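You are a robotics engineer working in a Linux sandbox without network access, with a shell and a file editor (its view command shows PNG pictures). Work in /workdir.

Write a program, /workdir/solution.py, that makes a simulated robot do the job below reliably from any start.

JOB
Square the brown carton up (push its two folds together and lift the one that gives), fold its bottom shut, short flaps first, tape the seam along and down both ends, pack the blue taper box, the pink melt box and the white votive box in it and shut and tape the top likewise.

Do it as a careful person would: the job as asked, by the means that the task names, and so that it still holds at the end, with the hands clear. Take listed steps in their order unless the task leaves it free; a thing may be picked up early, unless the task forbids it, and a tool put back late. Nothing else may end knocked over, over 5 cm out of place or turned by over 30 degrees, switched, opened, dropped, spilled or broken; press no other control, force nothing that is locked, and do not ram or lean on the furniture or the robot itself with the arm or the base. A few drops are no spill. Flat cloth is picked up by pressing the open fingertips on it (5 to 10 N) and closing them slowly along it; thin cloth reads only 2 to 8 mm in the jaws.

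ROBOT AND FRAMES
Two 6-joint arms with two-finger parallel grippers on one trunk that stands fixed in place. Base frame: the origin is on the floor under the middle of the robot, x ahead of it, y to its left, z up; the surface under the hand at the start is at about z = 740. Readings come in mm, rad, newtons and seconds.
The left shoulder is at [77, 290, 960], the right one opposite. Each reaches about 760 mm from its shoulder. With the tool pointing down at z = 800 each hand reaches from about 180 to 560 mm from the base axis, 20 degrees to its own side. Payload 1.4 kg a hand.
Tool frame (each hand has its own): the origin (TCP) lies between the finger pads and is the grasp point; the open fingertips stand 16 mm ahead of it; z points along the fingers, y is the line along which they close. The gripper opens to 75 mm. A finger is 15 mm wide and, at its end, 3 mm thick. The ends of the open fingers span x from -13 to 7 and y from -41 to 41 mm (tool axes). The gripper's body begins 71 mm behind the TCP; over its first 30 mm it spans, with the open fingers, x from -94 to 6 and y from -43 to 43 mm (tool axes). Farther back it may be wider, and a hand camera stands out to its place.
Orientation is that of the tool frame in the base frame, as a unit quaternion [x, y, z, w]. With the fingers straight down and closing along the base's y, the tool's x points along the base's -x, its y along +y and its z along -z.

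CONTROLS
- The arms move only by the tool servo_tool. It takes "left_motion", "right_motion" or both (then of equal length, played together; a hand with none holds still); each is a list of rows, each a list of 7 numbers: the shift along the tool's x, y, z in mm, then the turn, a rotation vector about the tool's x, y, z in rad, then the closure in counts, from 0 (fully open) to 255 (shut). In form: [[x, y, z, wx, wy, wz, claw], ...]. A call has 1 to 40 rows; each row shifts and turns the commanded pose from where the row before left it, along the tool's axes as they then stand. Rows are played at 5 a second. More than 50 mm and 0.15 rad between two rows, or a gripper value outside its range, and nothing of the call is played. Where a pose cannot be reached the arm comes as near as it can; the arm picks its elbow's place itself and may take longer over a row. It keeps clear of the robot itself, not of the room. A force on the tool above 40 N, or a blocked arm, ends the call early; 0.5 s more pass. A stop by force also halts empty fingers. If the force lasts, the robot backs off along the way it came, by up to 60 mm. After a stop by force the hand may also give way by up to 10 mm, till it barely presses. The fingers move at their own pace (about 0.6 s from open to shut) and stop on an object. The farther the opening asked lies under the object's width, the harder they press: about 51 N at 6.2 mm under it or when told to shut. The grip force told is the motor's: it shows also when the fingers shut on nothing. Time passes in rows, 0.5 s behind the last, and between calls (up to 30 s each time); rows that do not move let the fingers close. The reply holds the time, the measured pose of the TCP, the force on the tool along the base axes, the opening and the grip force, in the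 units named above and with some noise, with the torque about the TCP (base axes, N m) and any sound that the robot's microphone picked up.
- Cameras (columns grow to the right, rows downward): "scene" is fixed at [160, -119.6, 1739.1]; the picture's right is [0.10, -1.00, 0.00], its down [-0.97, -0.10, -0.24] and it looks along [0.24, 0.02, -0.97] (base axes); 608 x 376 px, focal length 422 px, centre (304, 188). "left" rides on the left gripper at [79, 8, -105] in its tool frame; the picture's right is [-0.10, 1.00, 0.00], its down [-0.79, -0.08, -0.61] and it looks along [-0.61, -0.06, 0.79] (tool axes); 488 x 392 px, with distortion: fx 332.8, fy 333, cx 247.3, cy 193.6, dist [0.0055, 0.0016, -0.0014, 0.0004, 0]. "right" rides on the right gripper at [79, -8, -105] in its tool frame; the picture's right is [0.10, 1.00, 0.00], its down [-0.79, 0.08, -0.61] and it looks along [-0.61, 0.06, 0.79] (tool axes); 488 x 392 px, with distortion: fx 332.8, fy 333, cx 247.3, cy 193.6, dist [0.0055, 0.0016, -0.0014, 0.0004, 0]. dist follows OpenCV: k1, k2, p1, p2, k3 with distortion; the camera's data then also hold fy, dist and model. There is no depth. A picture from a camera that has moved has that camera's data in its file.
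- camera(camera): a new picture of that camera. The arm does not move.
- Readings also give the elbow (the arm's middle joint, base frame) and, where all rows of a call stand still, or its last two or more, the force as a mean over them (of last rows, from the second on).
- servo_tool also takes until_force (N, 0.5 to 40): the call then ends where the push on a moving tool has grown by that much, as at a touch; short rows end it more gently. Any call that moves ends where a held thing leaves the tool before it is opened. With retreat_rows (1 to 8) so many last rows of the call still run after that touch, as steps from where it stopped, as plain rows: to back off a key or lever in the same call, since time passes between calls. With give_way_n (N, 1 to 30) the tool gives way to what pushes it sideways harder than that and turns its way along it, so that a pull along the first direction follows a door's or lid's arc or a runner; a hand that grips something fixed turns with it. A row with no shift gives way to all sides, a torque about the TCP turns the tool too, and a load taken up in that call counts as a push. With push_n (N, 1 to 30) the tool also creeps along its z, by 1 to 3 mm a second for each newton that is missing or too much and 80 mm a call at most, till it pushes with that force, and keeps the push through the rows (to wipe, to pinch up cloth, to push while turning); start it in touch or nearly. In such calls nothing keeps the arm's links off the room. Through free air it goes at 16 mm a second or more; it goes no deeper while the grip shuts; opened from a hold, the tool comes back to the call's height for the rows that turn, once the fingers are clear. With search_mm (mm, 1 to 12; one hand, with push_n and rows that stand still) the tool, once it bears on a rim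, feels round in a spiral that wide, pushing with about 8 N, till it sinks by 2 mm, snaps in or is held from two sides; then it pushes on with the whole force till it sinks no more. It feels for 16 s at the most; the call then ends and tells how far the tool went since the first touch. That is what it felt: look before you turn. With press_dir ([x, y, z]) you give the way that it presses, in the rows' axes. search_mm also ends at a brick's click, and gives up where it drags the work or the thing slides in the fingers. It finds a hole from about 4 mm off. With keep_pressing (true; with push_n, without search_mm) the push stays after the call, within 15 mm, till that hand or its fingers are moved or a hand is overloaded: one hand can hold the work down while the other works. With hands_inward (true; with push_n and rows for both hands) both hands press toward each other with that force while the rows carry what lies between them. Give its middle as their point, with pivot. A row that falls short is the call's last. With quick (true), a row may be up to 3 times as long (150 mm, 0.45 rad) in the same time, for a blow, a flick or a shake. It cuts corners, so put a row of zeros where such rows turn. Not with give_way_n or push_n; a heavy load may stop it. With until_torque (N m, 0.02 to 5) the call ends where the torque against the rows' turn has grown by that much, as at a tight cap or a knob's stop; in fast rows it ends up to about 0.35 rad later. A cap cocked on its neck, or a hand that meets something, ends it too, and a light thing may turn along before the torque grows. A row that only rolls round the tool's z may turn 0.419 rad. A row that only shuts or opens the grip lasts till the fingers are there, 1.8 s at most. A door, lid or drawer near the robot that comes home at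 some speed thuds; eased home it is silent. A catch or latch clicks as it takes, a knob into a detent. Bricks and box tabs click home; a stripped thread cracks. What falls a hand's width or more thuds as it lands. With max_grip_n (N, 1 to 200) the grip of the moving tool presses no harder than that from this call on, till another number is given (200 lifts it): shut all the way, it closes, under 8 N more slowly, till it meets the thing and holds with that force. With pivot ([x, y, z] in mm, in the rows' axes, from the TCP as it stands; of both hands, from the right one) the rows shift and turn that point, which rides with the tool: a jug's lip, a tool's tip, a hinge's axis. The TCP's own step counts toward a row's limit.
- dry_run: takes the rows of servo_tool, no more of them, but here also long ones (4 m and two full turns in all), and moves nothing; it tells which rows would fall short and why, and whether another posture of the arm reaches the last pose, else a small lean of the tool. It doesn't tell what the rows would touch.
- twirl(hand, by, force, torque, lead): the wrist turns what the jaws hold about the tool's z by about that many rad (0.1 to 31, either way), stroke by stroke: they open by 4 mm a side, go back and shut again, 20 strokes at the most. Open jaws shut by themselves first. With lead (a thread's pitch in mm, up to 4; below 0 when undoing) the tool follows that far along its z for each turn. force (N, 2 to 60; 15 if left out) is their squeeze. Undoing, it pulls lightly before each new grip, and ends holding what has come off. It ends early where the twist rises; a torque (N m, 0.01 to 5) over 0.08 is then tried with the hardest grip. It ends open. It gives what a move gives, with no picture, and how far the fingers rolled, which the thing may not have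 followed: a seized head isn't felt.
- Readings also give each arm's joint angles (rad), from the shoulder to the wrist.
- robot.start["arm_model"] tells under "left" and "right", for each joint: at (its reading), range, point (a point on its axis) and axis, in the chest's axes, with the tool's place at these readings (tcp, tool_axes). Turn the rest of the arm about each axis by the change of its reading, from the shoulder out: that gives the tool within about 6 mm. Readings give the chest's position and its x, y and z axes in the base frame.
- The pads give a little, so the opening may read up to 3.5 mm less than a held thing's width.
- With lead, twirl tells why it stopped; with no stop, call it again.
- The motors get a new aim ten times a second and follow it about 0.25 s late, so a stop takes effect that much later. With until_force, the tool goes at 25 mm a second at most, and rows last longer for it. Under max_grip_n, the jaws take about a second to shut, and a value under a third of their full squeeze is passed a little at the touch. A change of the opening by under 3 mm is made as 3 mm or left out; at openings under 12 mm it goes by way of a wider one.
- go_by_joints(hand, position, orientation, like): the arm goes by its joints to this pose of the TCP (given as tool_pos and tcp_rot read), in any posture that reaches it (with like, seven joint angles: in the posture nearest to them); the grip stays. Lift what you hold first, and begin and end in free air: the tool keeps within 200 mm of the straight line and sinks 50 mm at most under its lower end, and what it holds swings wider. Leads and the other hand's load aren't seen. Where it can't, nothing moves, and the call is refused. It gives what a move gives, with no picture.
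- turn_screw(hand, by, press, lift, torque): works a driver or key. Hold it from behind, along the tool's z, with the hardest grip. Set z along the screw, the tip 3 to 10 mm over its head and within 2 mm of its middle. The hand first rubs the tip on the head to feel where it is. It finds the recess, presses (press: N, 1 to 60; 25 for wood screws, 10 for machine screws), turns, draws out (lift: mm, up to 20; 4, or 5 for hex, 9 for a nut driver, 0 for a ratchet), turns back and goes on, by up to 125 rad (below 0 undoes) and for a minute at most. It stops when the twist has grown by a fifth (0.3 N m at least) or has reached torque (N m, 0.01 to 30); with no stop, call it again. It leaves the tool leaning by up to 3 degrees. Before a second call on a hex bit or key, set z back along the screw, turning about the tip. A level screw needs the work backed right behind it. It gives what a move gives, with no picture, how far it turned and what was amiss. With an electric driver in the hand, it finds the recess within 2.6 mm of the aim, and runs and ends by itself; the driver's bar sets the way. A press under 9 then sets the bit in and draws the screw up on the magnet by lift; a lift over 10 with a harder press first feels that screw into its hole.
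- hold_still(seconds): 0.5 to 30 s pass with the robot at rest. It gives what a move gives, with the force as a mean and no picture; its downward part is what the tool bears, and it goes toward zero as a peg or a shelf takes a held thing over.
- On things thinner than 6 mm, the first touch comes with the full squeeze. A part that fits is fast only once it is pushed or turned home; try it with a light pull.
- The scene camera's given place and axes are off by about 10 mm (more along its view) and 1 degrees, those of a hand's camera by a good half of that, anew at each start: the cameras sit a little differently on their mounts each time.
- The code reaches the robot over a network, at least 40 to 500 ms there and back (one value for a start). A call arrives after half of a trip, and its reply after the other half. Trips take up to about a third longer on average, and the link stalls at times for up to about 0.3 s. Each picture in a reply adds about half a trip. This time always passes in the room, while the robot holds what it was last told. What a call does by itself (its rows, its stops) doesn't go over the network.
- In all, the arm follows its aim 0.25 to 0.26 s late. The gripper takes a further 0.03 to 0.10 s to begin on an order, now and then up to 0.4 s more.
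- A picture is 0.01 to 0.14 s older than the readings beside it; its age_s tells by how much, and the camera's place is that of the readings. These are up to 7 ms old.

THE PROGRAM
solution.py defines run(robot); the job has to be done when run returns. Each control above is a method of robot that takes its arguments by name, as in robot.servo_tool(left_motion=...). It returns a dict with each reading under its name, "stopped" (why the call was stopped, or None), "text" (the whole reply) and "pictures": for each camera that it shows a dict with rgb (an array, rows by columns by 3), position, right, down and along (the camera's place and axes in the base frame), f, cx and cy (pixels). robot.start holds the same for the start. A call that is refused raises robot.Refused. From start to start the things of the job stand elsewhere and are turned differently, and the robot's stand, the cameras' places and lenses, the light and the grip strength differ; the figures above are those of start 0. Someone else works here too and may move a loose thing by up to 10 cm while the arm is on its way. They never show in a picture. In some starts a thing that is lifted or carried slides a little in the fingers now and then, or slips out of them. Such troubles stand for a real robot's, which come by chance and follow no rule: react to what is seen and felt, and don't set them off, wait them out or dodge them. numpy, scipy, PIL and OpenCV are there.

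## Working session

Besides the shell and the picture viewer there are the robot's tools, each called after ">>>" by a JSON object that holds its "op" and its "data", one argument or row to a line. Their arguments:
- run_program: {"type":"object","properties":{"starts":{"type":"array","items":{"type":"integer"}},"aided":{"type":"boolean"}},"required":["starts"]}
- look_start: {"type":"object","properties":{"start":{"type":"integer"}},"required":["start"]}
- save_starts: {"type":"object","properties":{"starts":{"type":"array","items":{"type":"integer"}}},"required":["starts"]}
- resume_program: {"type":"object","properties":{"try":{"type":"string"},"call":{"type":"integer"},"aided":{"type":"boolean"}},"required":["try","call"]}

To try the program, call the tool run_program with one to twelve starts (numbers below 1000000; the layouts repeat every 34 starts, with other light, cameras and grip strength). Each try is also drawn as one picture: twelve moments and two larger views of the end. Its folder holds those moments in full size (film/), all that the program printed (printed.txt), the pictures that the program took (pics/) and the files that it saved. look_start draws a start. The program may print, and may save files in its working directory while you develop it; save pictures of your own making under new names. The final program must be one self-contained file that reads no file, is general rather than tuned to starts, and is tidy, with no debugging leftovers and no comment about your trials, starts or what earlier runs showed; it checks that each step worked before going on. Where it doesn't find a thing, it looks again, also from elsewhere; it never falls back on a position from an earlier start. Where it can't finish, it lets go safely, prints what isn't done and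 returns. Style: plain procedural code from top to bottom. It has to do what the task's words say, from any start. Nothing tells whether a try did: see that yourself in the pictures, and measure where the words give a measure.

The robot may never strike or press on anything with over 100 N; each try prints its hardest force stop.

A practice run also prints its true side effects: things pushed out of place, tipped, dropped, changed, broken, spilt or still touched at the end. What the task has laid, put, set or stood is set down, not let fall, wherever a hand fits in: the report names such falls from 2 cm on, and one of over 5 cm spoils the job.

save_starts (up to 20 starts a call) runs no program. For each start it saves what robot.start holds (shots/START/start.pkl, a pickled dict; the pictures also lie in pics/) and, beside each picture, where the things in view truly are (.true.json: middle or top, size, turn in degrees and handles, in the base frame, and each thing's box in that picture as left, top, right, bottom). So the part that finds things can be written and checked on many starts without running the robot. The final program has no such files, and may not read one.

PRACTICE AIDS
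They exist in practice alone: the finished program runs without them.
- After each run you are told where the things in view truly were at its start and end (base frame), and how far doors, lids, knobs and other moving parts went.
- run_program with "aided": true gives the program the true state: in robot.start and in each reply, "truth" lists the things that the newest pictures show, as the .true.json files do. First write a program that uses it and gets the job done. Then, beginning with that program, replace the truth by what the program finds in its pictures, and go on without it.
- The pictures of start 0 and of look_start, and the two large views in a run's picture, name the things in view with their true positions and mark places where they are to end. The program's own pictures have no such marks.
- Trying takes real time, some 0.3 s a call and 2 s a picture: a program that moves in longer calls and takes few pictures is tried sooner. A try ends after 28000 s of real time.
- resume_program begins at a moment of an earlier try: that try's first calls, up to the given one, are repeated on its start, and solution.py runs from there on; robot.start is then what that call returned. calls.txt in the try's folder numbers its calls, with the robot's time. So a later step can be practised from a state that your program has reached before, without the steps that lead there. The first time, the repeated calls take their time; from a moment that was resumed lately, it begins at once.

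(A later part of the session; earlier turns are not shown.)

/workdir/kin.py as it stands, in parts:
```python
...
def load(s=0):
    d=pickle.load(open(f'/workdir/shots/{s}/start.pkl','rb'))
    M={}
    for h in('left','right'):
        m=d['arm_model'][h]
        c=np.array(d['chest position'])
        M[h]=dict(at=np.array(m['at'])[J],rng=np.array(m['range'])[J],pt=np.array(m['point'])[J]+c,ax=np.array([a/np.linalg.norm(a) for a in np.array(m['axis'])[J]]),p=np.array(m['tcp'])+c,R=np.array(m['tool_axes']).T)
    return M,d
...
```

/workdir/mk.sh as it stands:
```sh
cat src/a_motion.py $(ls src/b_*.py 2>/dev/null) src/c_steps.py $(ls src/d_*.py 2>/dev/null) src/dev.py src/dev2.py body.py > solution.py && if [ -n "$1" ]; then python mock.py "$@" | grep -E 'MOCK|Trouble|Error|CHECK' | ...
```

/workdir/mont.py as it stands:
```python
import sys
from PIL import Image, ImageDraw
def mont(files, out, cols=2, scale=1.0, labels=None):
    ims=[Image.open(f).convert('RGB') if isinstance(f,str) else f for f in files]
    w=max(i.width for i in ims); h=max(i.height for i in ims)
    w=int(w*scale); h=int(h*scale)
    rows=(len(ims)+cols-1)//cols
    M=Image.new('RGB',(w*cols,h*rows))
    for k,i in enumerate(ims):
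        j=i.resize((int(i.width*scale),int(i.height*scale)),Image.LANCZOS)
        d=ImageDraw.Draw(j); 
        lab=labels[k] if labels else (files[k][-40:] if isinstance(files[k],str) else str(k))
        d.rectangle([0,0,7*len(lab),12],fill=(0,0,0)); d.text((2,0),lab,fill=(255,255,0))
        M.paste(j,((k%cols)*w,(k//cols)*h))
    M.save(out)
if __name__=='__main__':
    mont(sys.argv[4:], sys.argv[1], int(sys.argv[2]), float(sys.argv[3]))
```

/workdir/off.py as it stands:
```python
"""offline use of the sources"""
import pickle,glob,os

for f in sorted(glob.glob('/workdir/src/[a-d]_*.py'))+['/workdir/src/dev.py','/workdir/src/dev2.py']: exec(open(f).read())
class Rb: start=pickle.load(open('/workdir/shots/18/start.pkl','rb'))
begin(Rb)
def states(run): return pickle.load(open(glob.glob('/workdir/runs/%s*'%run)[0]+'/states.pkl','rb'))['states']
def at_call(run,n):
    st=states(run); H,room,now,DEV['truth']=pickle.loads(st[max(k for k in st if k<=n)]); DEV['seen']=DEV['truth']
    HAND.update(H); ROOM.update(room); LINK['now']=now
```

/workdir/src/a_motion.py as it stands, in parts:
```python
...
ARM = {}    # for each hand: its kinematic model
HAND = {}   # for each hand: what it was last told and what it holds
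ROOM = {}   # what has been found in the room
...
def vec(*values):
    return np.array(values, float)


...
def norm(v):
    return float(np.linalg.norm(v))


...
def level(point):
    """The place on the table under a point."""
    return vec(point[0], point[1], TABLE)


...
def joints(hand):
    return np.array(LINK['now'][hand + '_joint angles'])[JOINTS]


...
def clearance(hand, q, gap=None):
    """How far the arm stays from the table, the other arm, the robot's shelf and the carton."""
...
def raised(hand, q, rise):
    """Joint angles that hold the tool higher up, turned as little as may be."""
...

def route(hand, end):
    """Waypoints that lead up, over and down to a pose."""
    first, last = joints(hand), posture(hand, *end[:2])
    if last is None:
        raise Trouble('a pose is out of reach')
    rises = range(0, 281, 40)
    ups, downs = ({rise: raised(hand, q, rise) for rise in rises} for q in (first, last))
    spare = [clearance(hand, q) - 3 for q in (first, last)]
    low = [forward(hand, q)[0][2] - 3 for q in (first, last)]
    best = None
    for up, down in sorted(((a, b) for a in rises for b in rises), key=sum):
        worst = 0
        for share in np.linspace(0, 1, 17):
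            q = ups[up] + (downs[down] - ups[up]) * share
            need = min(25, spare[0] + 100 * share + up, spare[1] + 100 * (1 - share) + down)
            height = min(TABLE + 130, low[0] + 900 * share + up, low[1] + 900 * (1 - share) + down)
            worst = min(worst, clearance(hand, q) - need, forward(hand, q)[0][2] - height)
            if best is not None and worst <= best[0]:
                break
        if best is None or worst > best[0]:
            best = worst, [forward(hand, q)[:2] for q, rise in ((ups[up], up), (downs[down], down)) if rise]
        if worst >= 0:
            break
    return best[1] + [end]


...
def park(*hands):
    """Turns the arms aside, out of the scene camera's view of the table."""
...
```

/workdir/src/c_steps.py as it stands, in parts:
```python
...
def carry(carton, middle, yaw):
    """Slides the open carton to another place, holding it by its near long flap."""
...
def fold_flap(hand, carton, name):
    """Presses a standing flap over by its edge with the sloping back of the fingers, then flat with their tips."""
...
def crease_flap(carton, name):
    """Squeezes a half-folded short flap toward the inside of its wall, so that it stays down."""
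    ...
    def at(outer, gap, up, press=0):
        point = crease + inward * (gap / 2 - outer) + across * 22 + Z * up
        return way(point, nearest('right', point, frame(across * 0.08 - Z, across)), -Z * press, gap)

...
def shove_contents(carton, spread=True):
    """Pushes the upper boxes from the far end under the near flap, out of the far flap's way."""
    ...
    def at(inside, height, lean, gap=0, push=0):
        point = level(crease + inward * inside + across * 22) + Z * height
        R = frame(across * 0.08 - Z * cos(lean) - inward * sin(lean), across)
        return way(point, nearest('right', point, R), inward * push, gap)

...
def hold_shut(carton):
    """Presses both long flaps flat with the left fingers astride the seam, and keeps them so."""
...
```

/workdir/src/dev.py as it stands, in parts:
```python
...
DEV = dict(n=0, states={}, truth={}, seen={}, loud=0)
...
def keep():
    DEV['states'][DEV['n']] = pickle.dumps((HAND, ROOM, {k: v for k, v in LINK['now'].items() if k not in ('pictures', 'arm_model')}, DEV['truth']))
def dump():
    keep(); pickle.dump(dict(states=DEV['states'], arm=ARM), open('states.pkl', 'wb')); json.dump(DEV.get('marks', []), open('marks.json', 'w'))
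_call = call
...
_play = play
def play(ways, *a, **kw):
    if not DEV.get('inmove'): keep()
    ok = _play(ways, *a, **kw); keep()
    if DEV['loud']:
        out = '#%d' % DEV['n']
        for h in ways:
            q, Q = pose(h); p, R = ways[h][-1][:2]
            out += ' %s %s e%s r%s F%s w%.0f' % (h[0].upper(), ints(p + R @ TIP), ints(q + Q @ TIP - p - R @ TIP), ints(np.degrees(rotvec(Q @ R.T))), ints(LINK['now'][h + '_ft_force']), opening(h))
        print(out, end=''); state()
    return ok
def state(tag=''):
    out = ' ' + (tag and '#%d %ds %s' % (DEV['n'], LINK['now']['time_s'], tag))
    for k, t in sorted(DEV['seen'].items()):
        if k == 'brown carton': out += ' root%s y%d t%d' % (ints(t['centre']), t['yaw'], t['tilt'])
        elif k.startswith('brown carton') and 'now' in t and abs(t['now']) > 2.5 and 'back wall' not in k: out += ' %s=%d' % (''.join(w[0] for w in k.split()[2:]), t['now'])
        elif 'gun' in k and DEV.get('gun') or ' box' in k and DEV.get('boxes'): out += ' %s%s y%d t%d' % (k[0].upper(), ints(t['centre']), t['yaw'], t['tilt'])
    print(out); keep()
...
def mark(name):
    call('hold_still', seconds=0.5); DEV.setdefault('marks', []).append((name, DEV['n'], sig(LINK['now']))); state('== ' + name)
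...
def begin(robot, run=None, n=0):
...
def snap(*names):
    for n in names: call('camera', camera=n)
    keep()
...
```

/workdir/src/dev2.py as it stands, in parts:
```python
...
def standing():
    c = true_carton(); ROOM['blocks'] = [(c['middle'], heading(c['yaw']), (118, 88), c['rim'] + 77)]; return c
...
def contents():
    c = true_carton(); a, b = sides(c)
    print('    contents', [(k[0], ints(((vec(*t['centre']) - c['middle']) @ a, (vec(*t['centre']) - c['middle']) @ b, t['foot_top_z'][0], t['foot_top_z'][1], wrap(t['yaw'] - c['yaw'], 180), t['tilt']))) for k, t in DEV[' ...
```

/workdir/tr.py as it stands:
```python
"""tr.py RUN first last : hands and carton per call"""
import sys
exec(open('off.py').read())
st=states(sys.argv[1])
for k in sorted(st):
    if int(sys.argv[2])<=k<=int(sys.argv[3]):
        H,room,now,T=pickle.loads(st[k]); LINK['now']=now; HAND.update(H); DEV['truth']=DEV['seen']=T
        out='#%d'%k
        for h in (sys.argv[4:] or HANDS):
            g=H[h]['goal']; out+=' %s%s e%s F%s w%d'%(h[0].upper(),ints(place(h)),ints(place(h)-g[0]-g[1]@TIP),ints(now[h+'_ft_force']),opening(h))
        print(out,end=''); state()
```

```bash
cd /workdir && cd runs/077_start28/pics && python ../../../mont.py /workdir/view/m.png 3 1 385_left.png 389_left.png 391_left.png 393_left.png 396_left.png 397_scene.png
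```

```text
(no output)
```

View /workdir/view/m.png

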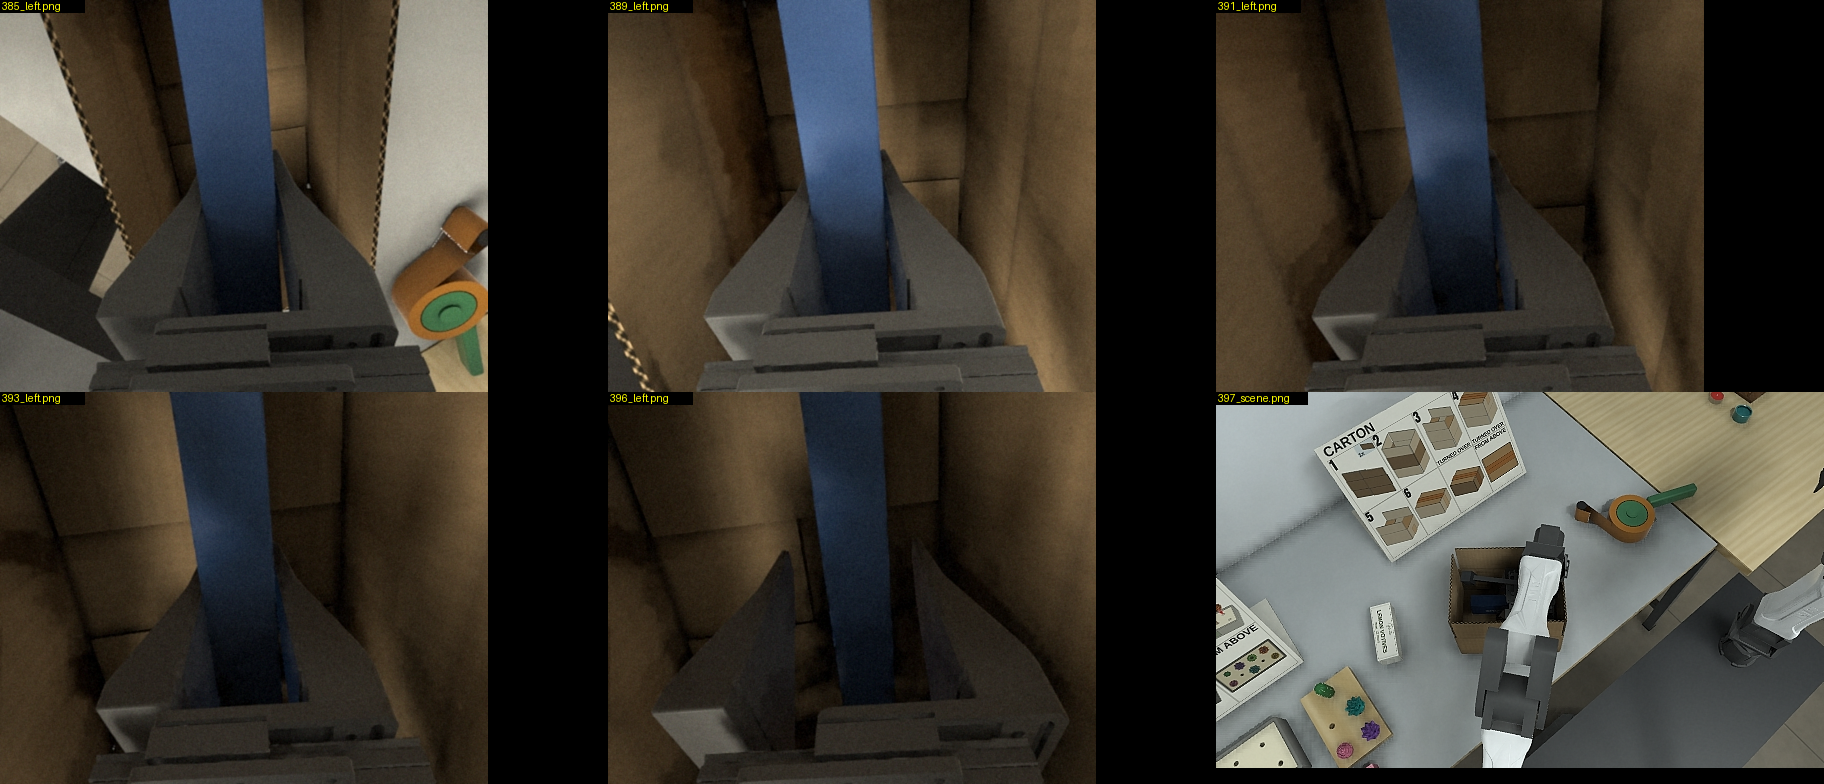

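```bash
cd /workdir && cp body.py body_pack.py && cat > body.py <<'EOF'
def body(robot):
    begin(robot, '077', 407); ROOM['upright'] = 1; DEV.update(mc=(414, -25), me=52, boxes=0)
    snap('scene')
    carry(standing(), vec(420, -85, 740), 125); DEV.update(mc=(420, -85), me=125); park(); snap('scene'); contents(); mark('carried')
    fold_flap('right', standing(), 'near end'); snap('right'); state('near end'); contents()
    crease_flap(standing(), 'near end'); park(); snap('scene'); contents(); mark('creased')
    shove_contents(standing()); park(); snap('scene'); contents(); mark('shoved')
    fold_flap('right', standing(), 'far end'); snap('right'); state('far end')
    crease_flap(standing(), 'far end'); park(); snap('scene'); contents(); mark('creased')
    carry(standing(), vec(435, -100, 740), 143); DEV.update(mc=(435, -100), me=143); park(); snap('scene'); mark('carried')
    for name in ('far side', 'near side'):
        fold_flap('left', standing(), name); park(); snap('scene'); mark(name)
    hold_shut(standing()); mark('held')
EOF
sh mk.sh 077 407
```

```text
MOCK END, time 1069
```

>>> {"op": "resume_program", "data": {
  "try": "077_start28",
  "call": 407,
  "aided": true
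}}

```text
start 28: the program ran to its end; ended at 1110 s after 140 calls; force stops 0; side effects: carton right top is still touched; picture: runs/078_start28/film.png
truly, at the start (base frame, mm): brown carton middle [408.0, -63.0, 742.0], turned -90.0 degrees; blue taper box middle [382.0, 196.0, 753.0], turned -5.0 degrees; brown carton inside top [363.0, -63.0, 818.0], turned -90.0 degrees; pink melt box middle [396.0, 113.0, 757.0], turned -6.0 degrees; white votive box middle [555.0, 207.0, 760.0], turned 157.0 degrees; brown carton front bottom flap middle [319.0, -64.0, 742.0], turned to 0.0 degrees (shut 90.0, open 0.0); brown carton left bottom flap middle [322.0, -33.0, 748.0], turned to 0.0 degrees (shut 90.0, open 0.0); brown carton left wall middle [407.0, -33.0, 748.0], turned to 2.0 degrees (shut 90.0, open 0.0); brown carton back bottom flap middle [319.0, -213.0, 751.0], turned to 0.0 degrees (shut 90.0, open 0.0); purple wax rosette middle [398.0, 336.0, 766.0], turned 132.0 degrees; brown carton back wall middle [408.0, -213.0, 751.0], turned to 178.0 degrees (shut 90.0, open 0.0); teal wax rosette middle [458.0, 336.0, 766.0], turned -154.0 degrees; pink wax bloom middle [398.0, 394.0, 766.0], turned 95.0 degrees; brown carton left top flap middle [492.0, -33.0, 748.0], turned to 0.0 degrees (shut 90.0, open 0.0); brown carton front top flap middle [496.0, -63.0, 742.0], turned to 0.0 degrees (shut 90.0, open 0.0); plant board middle [458.0, 365.0, 750.0], turned -90.0 degrees
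truly, at the end (base frame, mm): brown carton middle [513.0, -29.0, 792.0], turned 146.0 degrees; blue taper box middle [541.0, 23.0, 760.0], turned -32.0 degrees; pink melt box middle [545.0, 46.0, 790.0], turned 52.0 degrees; brown carton right top flap middle [498.0, 74.0, 830.0], turned to 104.3 degrees (shut 90.0, open 0.0); brown carton right wall middle [467.0, 95.0, 792.0], turned to 89.3 degrees (shut 90.0, open 0.0); brown carton back top flap middle [598.0, 99.0, 881.0], turned to -0.3 degrees (shut 90.0, open 0.0); brown carton front top flap middle [514.0, -29.0, 881.0], turned to 1.2 degrees (shut 90.0, open 0.0); brown carton front bottom flap middle [535.0, 2.0, 742.0], turned to 90.0 degrees (shut 90.0, open 0.0); brown carton left top flap middle [612.0, -4.0, 842.0], turned to 85.3 degrees (shut 90.0, open 0.0); brown carton left bottom flap middle [612.0, -4.0, 745.0], turned to 89.7 degrees (shut 90.0, open 0.0); teal wax rosette middle [458.0, 336.0, 766.0], turned -154.0 degrees; tall wax cactus middle [518.0, 365.0, 782.0], turned -117.0 degrees; plant board middle [458.0, 365.0, 750.0], turned -90.0 degrees; pink wax bloom middle [398.0, 394.0, 766.0], turned 95.0 degrees; carton leaflet middle [804.0, -104.0, 873.0], turned -89.0 degrees; green tape gun middle [422.0, -445.0, 769.0], turned 70.0 degrees
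truly, parts that move: brown carton front bottom flap turns from 90 (shut) to 0 (open) degrees: 0 at the start, 0 to 90.2 on the way, 90 at the end; brown carton left bottom flap turns from 90 (shut) to 0 (open) degrees: 0 at the start, 0 to 89.9 on the way, 89.7 at the end; brown carton left wall turns from 90 (shut) to 0 (open) degrees: 2 at the start, 2 to 89.4 on the way, 89.3 at the end; brown carton back bottom flap turns from 90 (shut) to 0 (open) degrees: 0 at the start, 0 to 90 on the way, 90 at the end; brown carton back wall turns from 90 (shut) to 0 (open) degrees: 178 at the start, 90.6 to 178 on the way, 90.7 at the end; brown carton left top flap turns from 90 (shut) to 0 (open) degrees: 0 at the start, -1 to 149.9 on the way, 85.3 at the end; brown carton front top flap turns from 90 (shut) to 0 (open) degrees: 0 at the start, -10.5 to 8.1 on the way, 1.2 at the end; brown carton back top flap turns from 90 (shut) to 0 (open) degrees: 1.4 at the start, -13.4 to 5.9 on the way, -0.3 at the end
    contents [('b', '(-1,18,747,774,2,180)'), ('p', '(-49,-4,773,808,-85,0)'), ('w', '(8,0,773,814,-89,0)')] (413,-84) 127
 #420 857s == carried
 #435 882s near end root(353,-130,792) y127 t90 bbf=90 fbf=90 lbf=89 lw=89 rbf=89 rtf=66 rw=89
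    contents [('b', '(0,18,747,773,2,180)'), ('p', '(-48,-3,773,807,-85,0)'), ('w', '(8,1,773,813,-90,0)')] (414,-83) 127
   #446 stopped in row 5 (right hand): the arm was blocked (hand on something outside); the commanded pose is now the measured one
    contents [('p', '(-48,-4,773,807,-85,0)'), ('w', '(9,1,773,813,-89,0)')] (421,-165) 124
 #449 909s == creased root(358,-209,792) y124 t90
 #452 917s above root(358,-209,792) y124 t90 bbf=90 fbf=90 lbf=89 lw=89 rtf=66 rw=89
 #455 919s in root(360,-210,792) y125 t90 bbf=90 fbf=90 lbf=89 lw=89 rtf=66 rw=89
 #457 921s (16, 54, 24, 20, 1) root(362,-211,792) y125 t90 bbf=90 fbf=90 lbf=89 lw=89 rtf=66 rw=89
 #459 923s (26, 58, 22, 45, 1) root(365,-216,792) y126 t90 bbf=90 fbf=90 lbf=89 lw=89 rtf=66 rw=89
 #461 925s (40, 62, 20, 75, 1) root(366,-218,792) y126 t90 bbf=90 fbf=90 lbf=89 lw=89 rtf=66 rw=89
    contents [('b', '(6,18,747,773,3,180)'), ('p', '(17,-3,773,807,87,0)')] (428,-171) 126
 #465 935s == shoved root(367,-217,792) y126 t90
 #480 962s far end root(367,-217,792) y126 t90 bbf=90 fbf=90 lbf=89 ltf=54 lw=89 rbf=89 rtf=66 rw=89
    contents [('b', '(5,18,747,773,2,180)'), ('p', '(15,-3,773,807,86,0)'), ('w', '(63,-2,773,813,86,0)')] (430,-171) 128
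 #494 990s == creased root(370,-219,792) y128 t90
 #506 1012s == carried root(390,-168,792) y144 t90
   #516 left hand out of reach, approached as far as the arm can: row 2 (row 2: joint 4 at its end (1 is at the shoulder); short by 4.0 mm and 0.052 rad) | stopped in row 3 (left hand): the arm was blocked (h
 #522 1054s == far side root(362,-211,792) y141 t90
   #531 stopped in row 8 (left hand): the arm was blocked (hand on something outside); the commanded pose is now the measured one
   #533 left hand out of reach, approached as far as the arm can: row 2 (row 2: joint 4 at its end (1 is at the shoulder); short by 7.0 mm and 0.07 rad)
 #537 1092s == near side root(513,-27,792) y145 t90
 #547 1110s == held root(513,-29,792) y146 t90 bbf=90 fbf=90 lbf=89 ltf=85 lw=89 rbf=89 rtf=104 rw=89
```

```bash
cd /workdir && python tr.py 078 420 449 right | cut -c1-170; python tr.py 078 506 537 left | cut -c1-170; grep -E '#(446|516|531)' runs/078*/printed.txt
```

```text
#420 R(161,-579,1021) e(0,0,0) F(2,-3,3) w39  root(352,-131,792) y127 t90 bbf=89 fbf=90 lbf=89 lw=89 rbf=89 rw=89
#421 R(317,32,948) e(0,0,0) F(-6,-4,-1) w0  root(352,-131,792) y127 t90 bbf=89 fbf=90 lbf=89 lw=89 rbf=89 rw=89
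#422 R(329,31,923) e(0,0,0) F(1,0,3) w0  root(352,-131,792) y127 t90 bbf=89 fbf=90 lbf=89 lw=89 rbf=89 rw=89
#423 R(324,30,924) e(0,0,0) F(2,0,0) w0  root(352,-131,792) y127 t90 bbf=89 fbf=90 lbf=89 lw=89 rbf=89 rw=89
#424 R(333,23,913) e(0,0,0) F(0,1,8) w0  root(352,-131,792) y127 t90 bbf=89 fbf=90 lbf=89 lw=89 rbf=89 rtf=3 rw=89
#425 R(342,10,910) e(0,0,0) F(-7,0,7) w0  root(352,-131,792) y127 t90 bbf=89 fbf=90 lbf=89 lw=89 rbf=89 rtf=14 rw=89
#426 R(358,-12,896) e(0,0,0) F(-3,0,7) w0  root(352,-131,792) y127 t90 bbf=89 fbf=90 lbf=89 lw=89 rbf=89 rtf=37 rw=89
#427 R(364,-21,886) e(0,0,0) F(-5,-2,4) w0  root(352,-131,792) y127 t90 bbf=89 fbf=90 lbf=89 lw=89 rbf=89 rtf=51 rw=89
#428 R(367,-25,880) e(0,0,0) F(-4,-1,3) w0  root(352,-131,792) y127 t90 bbf=89 fbf=90 lbf=89 lw=89 rbf=89 rtf=57 rw=89
#429 R(372,-30,858) e(0,0,-7) F(0,1,6) w0  root(352,-131,792) y127 t90 bbf=90 fbf=90 lbf=89 lw=89 rbf=89 rtf=75 rw=89
#430 R(364,-26,841) e(0,0,-6) F(6,2,4) w0  root(352,-131,792) y127 t90 bbf=90 fbf=90 lbf=89 lw=89 rbf=89 rtf=98 rw=89
#431 R(369,-32,829) e(0,0,-10) F(4,2,3) w0  root(352,-131,792) y127 t90 bbf=90 fbf=90 lbf=89 lw=89 rbf=89 rtf=111 rw=89
#432 R(370,-33,824) e(0,0,-5) F(5,2,5) w0  root(352,-131,792) y127 t90 bbf=90 fbf=90 lbf=89 lw=89 rbf=89 rtf=117 rw=89
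#433 R(371,-32,821) e(0,0,0) F(6,0,4) w0  root(352,-131,792) y127 t90 bbf=90 fbf=90 lbf=89 lw=89 rbf=89 rtf=123 rw=89
#434 R(366,-15,956) e(3,3,12) F(0,-1,-2) w0  root(352,-131,792) y127 t90 bbf=90 fbf=90 lbf=89 lw=89 rbf=89 rtf=66 rw=89
#435 R(366,-15,956) e(0,0,0) F(0,-1,-2) w0  root(353,-130,792) y127 t90 bbf=90 fbf=90 lbf=89 lw=89 rbf=89 rtf=66 rw=89
#436 R(340,-26,938) e(0,0,0) F(0,-1,1) w57  root(353,-130,792) y127 t90 bbf=90 fbf=90 lbf=89 lw=89 rbf=89 rtf=66 rw=89
#437 R(345,-20,890) e(0,0,0) F(-5,-5,-2) w57  root(353,-130,792) y127 t90 bbf=90 fbf=90 lbf=89 lw=89 rbf=89 rtf=66 rw=89
#438 R(339,-27,889) e(0,0,0) F(0,0,2) w57  root(353,-130,792) y127 t90 bbf=90 fbf=90 lbf=89 lw=89 rbf=89 rtf=66 rw=89
#439 R(345,-20,866) e(0,0,-1) F(0,0,2) w57  root(353,-130,792) y127 t90 bbf=90 fbf=90 lbf=89 lw=89 rbf=89 rtf=66 rw=89
#440 R(353,-14,852) e(0,0,5) F(1,3,12) w57  root(353,-130,793) y127 t90 bbf=90 btf=-4 fbf=90 lbf=89 lw=89 rbf=89 rtf=76 rw=89
#441 R(359,-12,847) e(0,0,20) F(0,1,17) w57  root(353,-130,793) y127 t90 bbf=90 btf=-8 fbf=90 lbf=89 lw=89 rbf=89 rtf=81 rw=89
#442 R(359,-16,844) e(0,0,35) F(1,4,21) w49  root(354,-130,793) y127 t90 bbf=90 btf=-8 fbf=90 lbf=89 lw=89 rbf=89 rtf=81 rw=89
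#443 R(362,-17,846) e(0,0,51) F(-3,-2,21) w44  root(354,-130,793) y127 t90 bbf=90 btf=-9 fbf=90 lbf=89 lw=89 rbf=89 rtf=81 rw=89
#444 R(354,-22,849) e(0,0,56) F(0,-3,24) w34  root(354,-130,793) y127 t90 bbf=90 btf=-5 fbf=90 lbf=89 lw=89 rbf=89 rtf=76 rw=89
#445 R(342,-25,852) e(0,0,0) F(1,-4,25) w25  root(354,-130,793) y127 t90 bbf=90 fbf=90 lbf=89 lw=89 rbf=89 rtf=69 rw=89
#446 R(339,-25,855) e(0,0,0) F(-2,-2,4) w35  root(354,-130,792) y127 t90 bbf=90 btf=5 fbf=90 lbf=89 lw=89 rbf=89 rtf=71 rw=89
#447 R(170,-576,1031) e(8,4,5) F(2,-3,2) w51  root(358,-209,792) y124 t90 bbf=90 btf=5 fbf=90 lbf=89 lw=89 rbf=89 rtf=71 rw=89
#448 R(170,-576,1031) e(8,4,5) F(2,-3,2) w51  root(358,-209,792) y124 t90 bbf=90 btf=5 fbf=90 lbf=89 lw=89 rbf=89 rtf=71 rw=89
#449 R(170,-576,1030) e(0,0,0) F(1,-3,3) w51  root(358,-209,792) y124 t90 bbf=90 btf=5 fbf=90 lbf=89 lw=89 rbf=89 rtf=71 rw=89
#506 L(159,577,1015) e(0,0,0) F(0,1,0) w50  root(390,-168,792) y144 t90 bbf=90 fbf=90 lbf=89 ltf=85 lw=89 rbf=89 rtf=66 rw=89
#507 L(484,-2,958) e(0,0,0) F(-7,8,-2) w0  root(390,-168,792) y144 t90 bbf=90 fbf=90 lbf=89 ltf=85 lw=89 rbf=89 rtf=66 rw=89
#508 L(484,0,921) e(0,0,0) F(1,0,2) w0  root(390,-168,792) y144 t90 bbf=90 fbf=90 lbf=89 ltf=85 lw=89 rbf=89 rtf=66 rw=89
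#509 L(484,0,919) e(0,0,0) F(3,-5,1) w0  root(390,-168,792) y144 t90 bbf=90 fbf=90 lbf=89 ltf=85 lw=89 rbf=89 rtf=66 rw=89
#510 L(478,-7,915) e(0,0,0) F(2,-1,7) w0  root(390,-168,792) y144 t90 bbf=90 fbf=90 lbf=89 ltf=85 lw=89 rbf=89 rtf=66 rw=89
#511 L(474,-11,915) e(0,0,0) F(-2,11,6) w0  root(390,-168,792) y144 t90 bbf=90 btf=4 fbf=90 lbf=89 ltf=85 lw=89 rbf=89 rtf=66 rw=89
#512 L(459,-42,915) e(0,0,0) F(2,6,9) w0  root(370,-195,792) y142 t90 bbf=90 btf=5 fbf=90 lbf=89 ltf=85 lw=89 rbf=89 rtf=66 rw=89
#513 L(459,-43,915) e(0,0,0) F(5,0,18) w0  root(370,-195,792) y142 t90 bbf=90 btf=5 fbf=90 lbf=89 ltf=85 lw=89 rbf=89 rtf=66 rw=89
#514 L(457,-44,915) e(0,0,0) F(3,11,18) w0  root(370,-195,792) y142 t90 bbf=90 btf=5 fbf=90 lbf=89 ltf=85 lw=89 rbf=89 rtf=66 rw=89
#515 L(450,-57,911) e(0,0,46) F(4,10,28) w0  root(363,-206,792) y141 t90 bbf=90 btf=5 fbf=90 lbf=89 ltf=85 lw=89 rbf=89 rtf=66 rw=89
#516 L(456,-57,916) e(0,0,0) F(1,0,2) w0  root(362,-211,792) y141 t90 bbf=90 btf=3 fbf=90 lbf=89 ltf=85 lw=89 rbf=89 rtf=66 rw=89
#517 L(467,-40,900) e(0,0,0) F(-4,8,28) w0  root(362,-211,793) y141 t90 bbf=90 btf=-13 fbf=90 lbf=89 ltf=85 lw=89 rbf=89 rtf=66 rw=89
#518 L(458,-43,1009) e(0,0,0) F(0,-1,-3) w0  root(362,-211,792) y141 t90 bbf=90 fbf=90 lbf=89 ltf=85 lw=89 rbf=89 rtf=66 rw=89
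#520 L(168,582,1019) e(5,2,-7) F(2,5,4) w0  root(362,-211,792) y141 t90 bbf=90 fbf=90 lbf=89 ltf=85 lw=89 rbf=89 rtf=66 rw=89
#521 L(168,582,1019) e(5,2,-7) F(2,5,4) w0  root(362,-211,792) y141 t90 bbf=90 fbf=90 lbf=89 ltf=85 lw=89 rbf=89 rtf=66 rw=89
#522 L(168,582,1019) e(0,0,0) F(1,5,3) w0  root(362,-211,792) y141 t90 bbf=90 fbf=90 lbf=89 ltf=85 lw=89 rbf=89 rtf=66 rw=89
#523 L(314,-228,953) e(0,0,0) F(-5,6,0) w0  root(362,-211,792) y141 t90 bbf=90 fbf=90 lbf=89 ltf=85 lw=89 rbf=89 rtf=66 rw=89
#524 L(332,-223,921) e(0,0,0) F(-5,4,-1) w0  root(362,-211,792) y141 t90 bbf=90 fbf=90 lbf=89 ltf=85 lw=89 rbf=89 rtf=66 rw=89
#525 L(312,-227,919) e(0,0,0) F(6,-7,-1) w0  root(361,-211,792) y140 t90 bbf=90 fbf=90 lbf=89 ltf=85 lw=89 rbf=89 rtf=66 rw=89
#526 L(330,-213,918) e(0,0,0) F(-4,3,3) w0  root(361,-211,792) y140 t90 bbf=90 fbf=90 lbf=89 ltf=85 lw=89 rbf=89 rtf=66 rw=89
#527 L(334,-207,916) e(0,0,0) F(-3,-3,7) w0  root(361,-211,792) y140 t90 bbf=90 fbf=90 ftf=7 lbf=89 ltf=85 lw=89 rbf=89 rtf=66 rw=89
#528 L(334,-204,916) e(0,0,0) F(-1,-6,10) w0  root(361,-210,792) y140 t90 bbf=90 fbf=90 ftf=8 lbf=89 ltf=85 lw=89 rbf=89 rtf=66 rw=89
#529 L(361,-179,914) e(0,0,0) F(-5,-2,11) w0  root(388,-185,792) y141 t90 bbf=90 fbf=90 ftf=8 lbf=89 ltf=85 lw=89 rbf=89 rtf=66 rw=89
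#530 L(361,-180,913) e(0,0,0) F(-2,-4,20) w0  root(388,-185,792) y141 t90 bbf=90 fbf=90 ftf=8 lbf=89 ltf=85 lw=89 rbf=89 rtf=66 rw=89
#531 L(360,-181,918) e(0,0,0) F(1,-2,2) w0  root(388,-185,792) y141 t90 bbf=90 fbf=90 ftf=7 lbf=89 ltf=85 lw=89 rbf=89 rtf=66 rw=89
#532 L(343,-200,910) e(0,0,60) F(-1,2,22) w0  root(388,-185,792) y141 t90 bbf=90 fbf=90 ftf=-10 lbf=89 ltf=85 lw=89 rbf=89 rtf=66 rw=89
#533 L(346,-198,911) e(0,0,0) F(-3,2,23) w0  root(388,-185,792) y141 t90 bbf=90 fbf=90 ftf=-8 lbf=89 ltf=85 lw=89 rbf=89 rtf=66 rw=89
#534 L(358,-189,913) e(0,0,0) F(-1,1,5) w0  root(389,-185,792) y141 t90 bbf=90 fbf=90 lbf=89 ltf=85 lw=89 rbf=89 rtf=66 rw=89
#535 L(154,578,1055) e(-8,-2,29) F(1,3,4) w0  root(513,-27,792) y145 t90 bbf=90 fbf=90 lbf=89 ltf=85 lw=89 rbf=89 rtf=66 rw=89
#536 L(154,578,1055) e(-8,-2,29) F(1,3,4) w0  root(513,-27,792) y145 t90 bbf=90 fbf=90 lbf=89 ltf=85 lw=89 rbf=89 rtf=66 rw=89
#537 L(153,580,1054) e(0,0,0) F(2,4,4) w0  root(513,-27,792) y145 t90 bbf=90 fbf=90 lbf=89 ltf=85 lw=89 rbf=89 rtf=66 rw=89
   #446 stopped in row 5 (right hand): the arm was blocked (hand on something outside); the commanded pose is now the measured one
   #516 left hand out of reach, approached as far as the arm can: row 2 (row 2: joint 4 at its end (1 is at the shoulder); short by 4.0 mm and 0.052 rad) | stopped in row 3 (left hand): the arm was blocked (h
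   #531 stopped in row 8 (left hand): the arm was blocked (hand on something outside); the commanded pose is now the measured one
```

View /workdir/runs/078_start28/film.png

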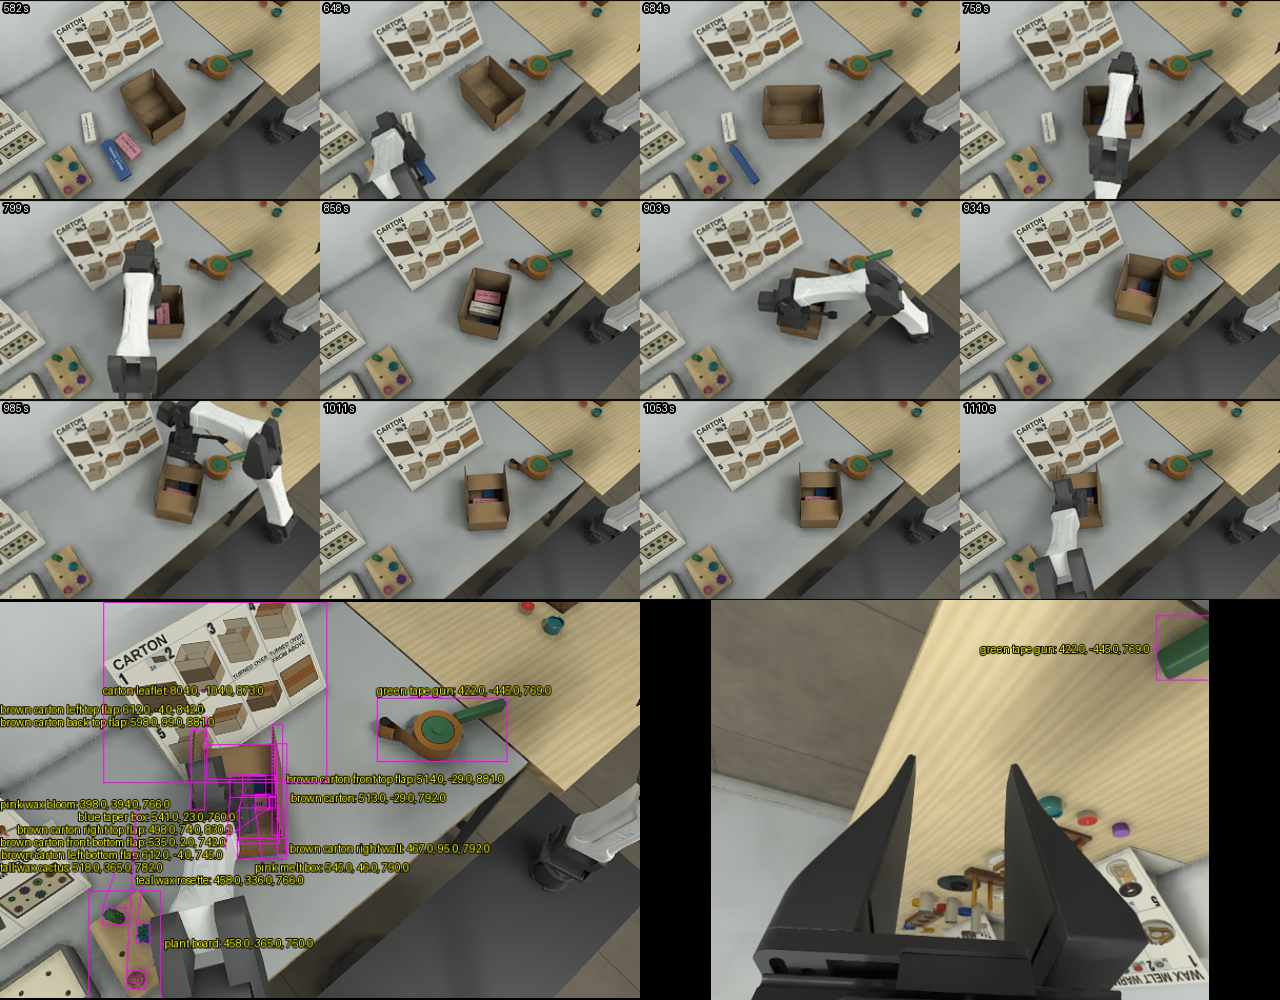

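```bash
cd /workdir
python - <<'EOF'
import re
s=open('src/c_steps.py').read()
s=s.replace("point = crease + inward * (gap / 2 - outer) + across * 22 + Z * up","point = crease + inward * (gap / 2 - outer) + across * 42 + Z * up")
s=s.replace("point = level(crease + inward * inside + across * 22) + Z * height","point = level(crease + inward * inside + across * 34) + Z * height")
open('src/c_steps.py','w').write(s)
s=open('src/a_motion.py').read()
s=s.replace("""    ups, downs = ({rise: raised(hand, q, rise) for rise in rises} for q in (first, last))
    spare = [clearance(hand, q) - 3 for q in (first, last)]
""","""    ups, downs = (free_rises(hand, q) for q in (first, last))
    spare = [clearance(hand, q) - 3 for q in (first, last)]
""").replace("""    rises = range(0, 281, 40)
    ups""","""    ups""").replace("sorted(((a, b) for a in rises for b in rises), key=sum)","sorted(((a, b) for a in ups for b in downs), key=sum)")
s=s.replace('''def route(hand, end):''','''def free_rises(hand, q):
    """The postures straight above q, by their rise, from the first that is clear of everything."""
    above = {rise: raised(hand, q, rise) for rise in range(0, 281, 40)}
    room = {rise: min(clearance(hand, up), 5) for rise, up in above.items()}
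    return {rise: up for rise, up in above.items() if rise >= max(room, key=room.get)}


def route(hand, end):''')
open('src/a_motion.py','w').write(s)
s=open('src/dev.py').read()
s=s.replace("""    ok = _play(ways, *a, **kw); keep()
""","""    before = {h: dict(HAND[h], m=joints(h)) for h in ways}
    ok = _play(ways, *a, **kw); keep()
    for h in ways: DEV.setdefault('log', []).append((DEV['n'], h, ok, before[h]['push'] is None and HAND[h]['push'] is None, HAND[h]['load'] is None, before[h]['q'], before[h]['m'], before[h]['trail'], HAND[h]['q'], HAND[h]['trail'], joints(h), kw.get('rest', 1)))
""").replace("arm=ARM), open","arm=ARM, log=DEV.get('log')), open")
open('src/dev.py','w').write(s)
EOF
cat > body.py <<'EOF'
def body(robot):
    begin(robot, '078', 435); ROOM['upright'] = 1; DEV.update(mc=(420, -85), me=125, boxes=0)
    crease_flap(standing(), 'near end'); park(); snap('scene'); contents(); mark('creased')
    shove_contents(standing()); park(); snap('scene'); contents(); mark('shoved')
    fold_flap('right', standing(), 'far end'); snap('right'); state('far end')
    crease_flap(standing(), 'far end'); park(); snap('scene'); contents(); mark('creased')
    carry(standing(), vec(435, -100, 740), 143); DEV.update(mc=(435, -100), me=143); park(); snap('scene'); mark('carried')
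    for name in ('far side', 'near side'):
        fold_flap('left', standing(), name); snap('left'); state(name); park(); snap('scene'); mark(name)
    hold_shut(standing()); mark('held')
EOF
sh mk.sh 078 435
```

```text
MOCK END, time 1079
```

>>> {"op": "resume_program", "data": {
  "try": "078_start28",
  "call": 435,
  "aided": true
}}

```text
start 28: the program ran to its end; ended at 1101 s after 113 calls; force stops 0; side effects: carton back top is still touched; carton front top is still touched; picture: runs/079_start28/film.png
truly, at the start (base frame, mm): brown carton middle [408.0, -63.0, 742.0], turned -90.0 degrees; blue taper box middle [382.0, 196.0, 753.0], turned -5.0 degrees; brown carton inside top [363.0, -63.0, 818.0], turned -90.0 degrees; pink melt box middle [396.0, 113.0, 757.0], turned -6.0 degrees; white votive box middle [555.0, 207.0, 760.0], turned 157.0 degrees; brown carton front bottom flap middle [319.0, -64.0, 742.0], turned to 0.0 degrees (shut 90.0, open 0.0); brown carton left bottom flap middle [322.0, -33.0, 748.0], turned to 0.0 degrees (shut 90.0, open 0.0); brown carton left wall middle [407.0, -33.0, 748.0], turned to 2.0 degrees (shut 90.0, open 0.0); brown carton back bottom flap middle [319.0, -213.0, 751.0], turned to 0.0 degrees (shut 90.0, open 0.0); purple wax rosette middle [398.0, 336.0, 766.0], turned 132.0 degrees; brown carton back wall middle [408.0, -213.0, 751.0], turned to 178.0 degrees (shut 90.0, open 0.0); teal wax rosette middle [458.0, 336.0, 766.0], turned -154.0 degrees; pink wax bloom middle [398.0, 394.0, 766.0], turned 95.0 degrees; brown carton left top flap middle [492.0, -33.0, 748.0], turned to 0.0 degrees (shut 90.0, open 0.0); brown carton front top flap middle [496.0, -63.0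, 742.0], turned to 0.0 degrees (shut 90.0, open 0.0); plant board middle [458.0, 365.0, 750.0], turned -90.0 degrees
truly, at the end (base frame, mm): brown carton middle [392.0, -163.0, 792.0], turned 145.0 degrees; pink melt box middle [418.0, -88.0, 790.0], turned 52.0 degrees; brown carton right top flap middle [379.0, -60.0, 839.0], turned to 90.0 degrees (shut 90.0, open 0.0); brown carton right wall middle [347.0, -38.0, 792.0], turned to 89.2 degrees (shut 90.0, open 0.0); brown carton back top flap middle [456.0, -67.0, 843.0], turned to 90.3 degrees (shut 90.0, open 0.0); brown carton front top flap middle [414.0, -131.0, 843.0], turned to 90.3 degrees (shut 90.0, open 0.0); brown carton back wall middle [478.0, -35.0, 792.0], turned to 90.8 degrees (shut 90.0, open 0.0); brown carton back bottom flap middle [456.0, -67.0, 742.0], turned to 90.0 degrees (shut 90.0, open 0.0); brown carton left top flap middle [491.0, -138.0, 839.0], turned to 90.0 degrees (shut 90.0, open 0.0); brown carton left bottom flap middle [491.0, -138.0, 745.0], turned to 89.7 degrees (shut 90.0, open 0.0); brown carton left wall middle [523.0, -160.0, 792.0], turned to 89.2 degrees (shut 90.0, open 0.0); green tape gun middle [422.0, -445.0, 769.0], turned 70.0 degrees; purple wax rosette middle [398.0, 336.0, 766.0], turned 132.0 degrees; teal wax rosette middle [458.0, 336.0, 766.0], turned -154.0 degrees; carton leaflet middle [804.0, -104.0, 873.0], turned -89.0 degrees; plant board middle [458.0, 365.0, 750.0], turned -90.0 degrees
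truly, parts that move: brown carton front bottom flap turns from 90 (shut) to 0 (open) degrees: 0 at the start, 0 to 90 on the way, 90 at the end; brown carton left bottom flap turns from 90 (shut) to 0 (open) degrees: 0 at the start, 0 to 89.8 on the way, 89.7 at the end; brown carton left wall turns from 90 (shut) to 0 (open) degrees: 2 at the start, 2 to 89.2 on the way, 89.2 at the end; brown carton back bottom flap turns from 90 (shut) to 0 (open) degrees: 0 at the start, 0 to 90 on the way, 90 at the end; brown carton back wall turns from 90 (shut) to 0 (open) degrees: 178 at the start, 90.8 to 178 on the way, 90.8 at the end; brown carton left top flap turns from 90 (shut) to 0 (open) degrees: 0 at the start, 0 to 149.9 on the way, 90 at the end; brown carton front top flap turns from 90 (shut) to 0 (open) degrees: 0 at the start, -7.5 to 90.3 on the way, 90.3 at the end; brown carton right top flap turns from 90 (shut) to 0 (open) degrees: 0.1 at the start, 0.1 to 149.6 on the way, 90 at the end
    contents [('p', '(-48,-4,773,807,-84,0)'), ('w', '(9,2,773,813,-89,0)')] (417,-85) 127
 #449 911s == creased root(356,-132,792) y127 t90
 #452 919s above root(356,-132,792) y127 t90 bbf=90 fbf=90 lbf=89 lw=89 rtf=85 rw=89
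 #455 922s in root(356,-132,792) y127 t90 bbf=90 fbf=90 lbf=89 lw=89 rtf=85 rw=89
 #457 924s (16, 54, 24, 20, 1) root(358,-134,792) y127 t90 bbf=90 fbf=90 lbf=89 lw=89 rtf=85 rw=89
 #459 926s (26, 58, 22, 45, 1) root(361,-139,792) y128 t90 bbf=90 fbf=90 lbf=89 lw=89 rtf=85 rw=89
 #461 928s (40, 62, 20, 75, 1) root(361,-141,792) y129 t90 bbf=90 fbf=90 lbf=89 lw=89 rtf=85 rw=89
    contents [('b', '(7,17,747,773,2,180)'), ('p', '(21,0,773,807,86,0)')] (420,-92) 129
 #465 937s == shoved root(361,-141,792) y129 t90
 #480 964s far end root(369,-144,792) y131 t90 bbf=90 fbf=90 lbf=89 ltf=63 lw=89 rbf=89 rtf=85 rw=89
    contents [('b', '(7,18,747,773,3,180)'), ('p', '(21,0,773,807,87,0)'), ('w', '(70,-1,773,813,87,0)')] (427,-94) 131
 #494 992s == creased root(370,-145,792) y131 t90
 #505 1013s == carried root(392,-163,792) y145 t90
 #518 1036s far side root(392,-163,792) y145 t90 bbf=90 btf=36 fbf=90 lbf=89 ltf=85 lw=89 rbf=89 rtf=86 rw=89
 #522 1049s == far side root(392,-163,792) y145 t90
 #535 1073s near side root(393,-162,792) y145 t90 bbf=90 btf=36 fbf=90 ftf=36 lbf=89 ltf=86 lw=89 rbf=89 rtf=86 rw=89
 #538 1082s == near side root(393,-162,792) y145 t90
 #548 1100s == held root(392,-163,792) y145 t90 bbf=90 btf=90 fbf=90 ftf=90 lbf=89 ltf=90 lw=89 rbf=89 rtf=90 rw=89
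```

```bash
cd /workdir
cat > fr.py <<'EOF'
import pickle,glob,sys,numpy as np
np.set_printoptions(precision=2,suppress=True,linewidth=170)
for f in sorted(sum([glob.glob('runs/%s*/states.pkl'%r) for r in sys.argv[1:]],[])):
    L=pickle.load(open(f,'rb')).get('log') or []
    for h in ('left','right'):
        out=[];sd=[]
        for j in range(6):
            A=[];b=[]
            for n,hh,ok,free,unl,q0,m0,t0,q1,t1,m1,rest in L:
                if hh==h and ok and free and rest and np.abs(q1-q0).max()<0.5:
                    A.append([t1[j]-t0[j]]); b.append(np.degrees((m1[j]-m0[j])-(q1[j]-q0[j])))
            A=np.array(A);b=np.array(b)
            if len(A)<3: continue
            x=np.linalg.lstsq(A,b,rcond=None)[0]; out.append(x[0]); sd.append((np.std(b),np.std(b-A@x)))
        print(f[5:16],h,len(A),'excess friction',np.array(out),'sd',np.array(sd)[:,0] if sd else '', np.array(sd)[:,1] if sd else '')
EOF
python fr.py 079
```

```text
079_start28 left 0 excess friction [] sd  
079_start28 right 0 excess friction [] sd  
```

```bash
cd /workdir && sed -i "s/before\[h\]\['push'\] is None and HAND\[h\]\['push'\] is None/all(s['push'] is None or norm(s['push'][0]) < 0.01 for s in (before[h], HAND[h]))/" src/dev.py && python - <<'EOF'
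s=open('fr.py').read()
s=s.replace("    L=pickle.load(open(f,'rb')).get('log') or []","    D=pickle.load(open(f,'rb')); L=D.get('log') or []\n    if '079' in f:\n        fz=lambda n,h: (lambda p: p is None or np.linalg.norm(p[0])<.01)(pickle.loads(D['states'][max(k for k in D['states'] if k<=n)])[0][h]['push'])\n        L=[(l[0],l[1],l[2],fz(l[0],l[1]) and fz(l[0]-1,l[1]))+l[4:] for l in L]")
open('fr.py','w').write(s)
EOF
python fr.py 079
```

```text
079_start28 left 7 excess friction [ 0.29 -0.22 -0.32 -0.16  0.   -0.07] sd [0.51 0.2  0.5  0.76 0.27 0.19] [0.27 0.25 0.61 0.73 0.27 0.17]
079_start28 right 15 excess friction [ 0.06 -0.2  -0.1   0.38  0.04  0.11] sd [0.12 0.36 0.38 0.71 0.18 0.48] [0.11 0.31 0.37 0.39 0.17 0.47]
```

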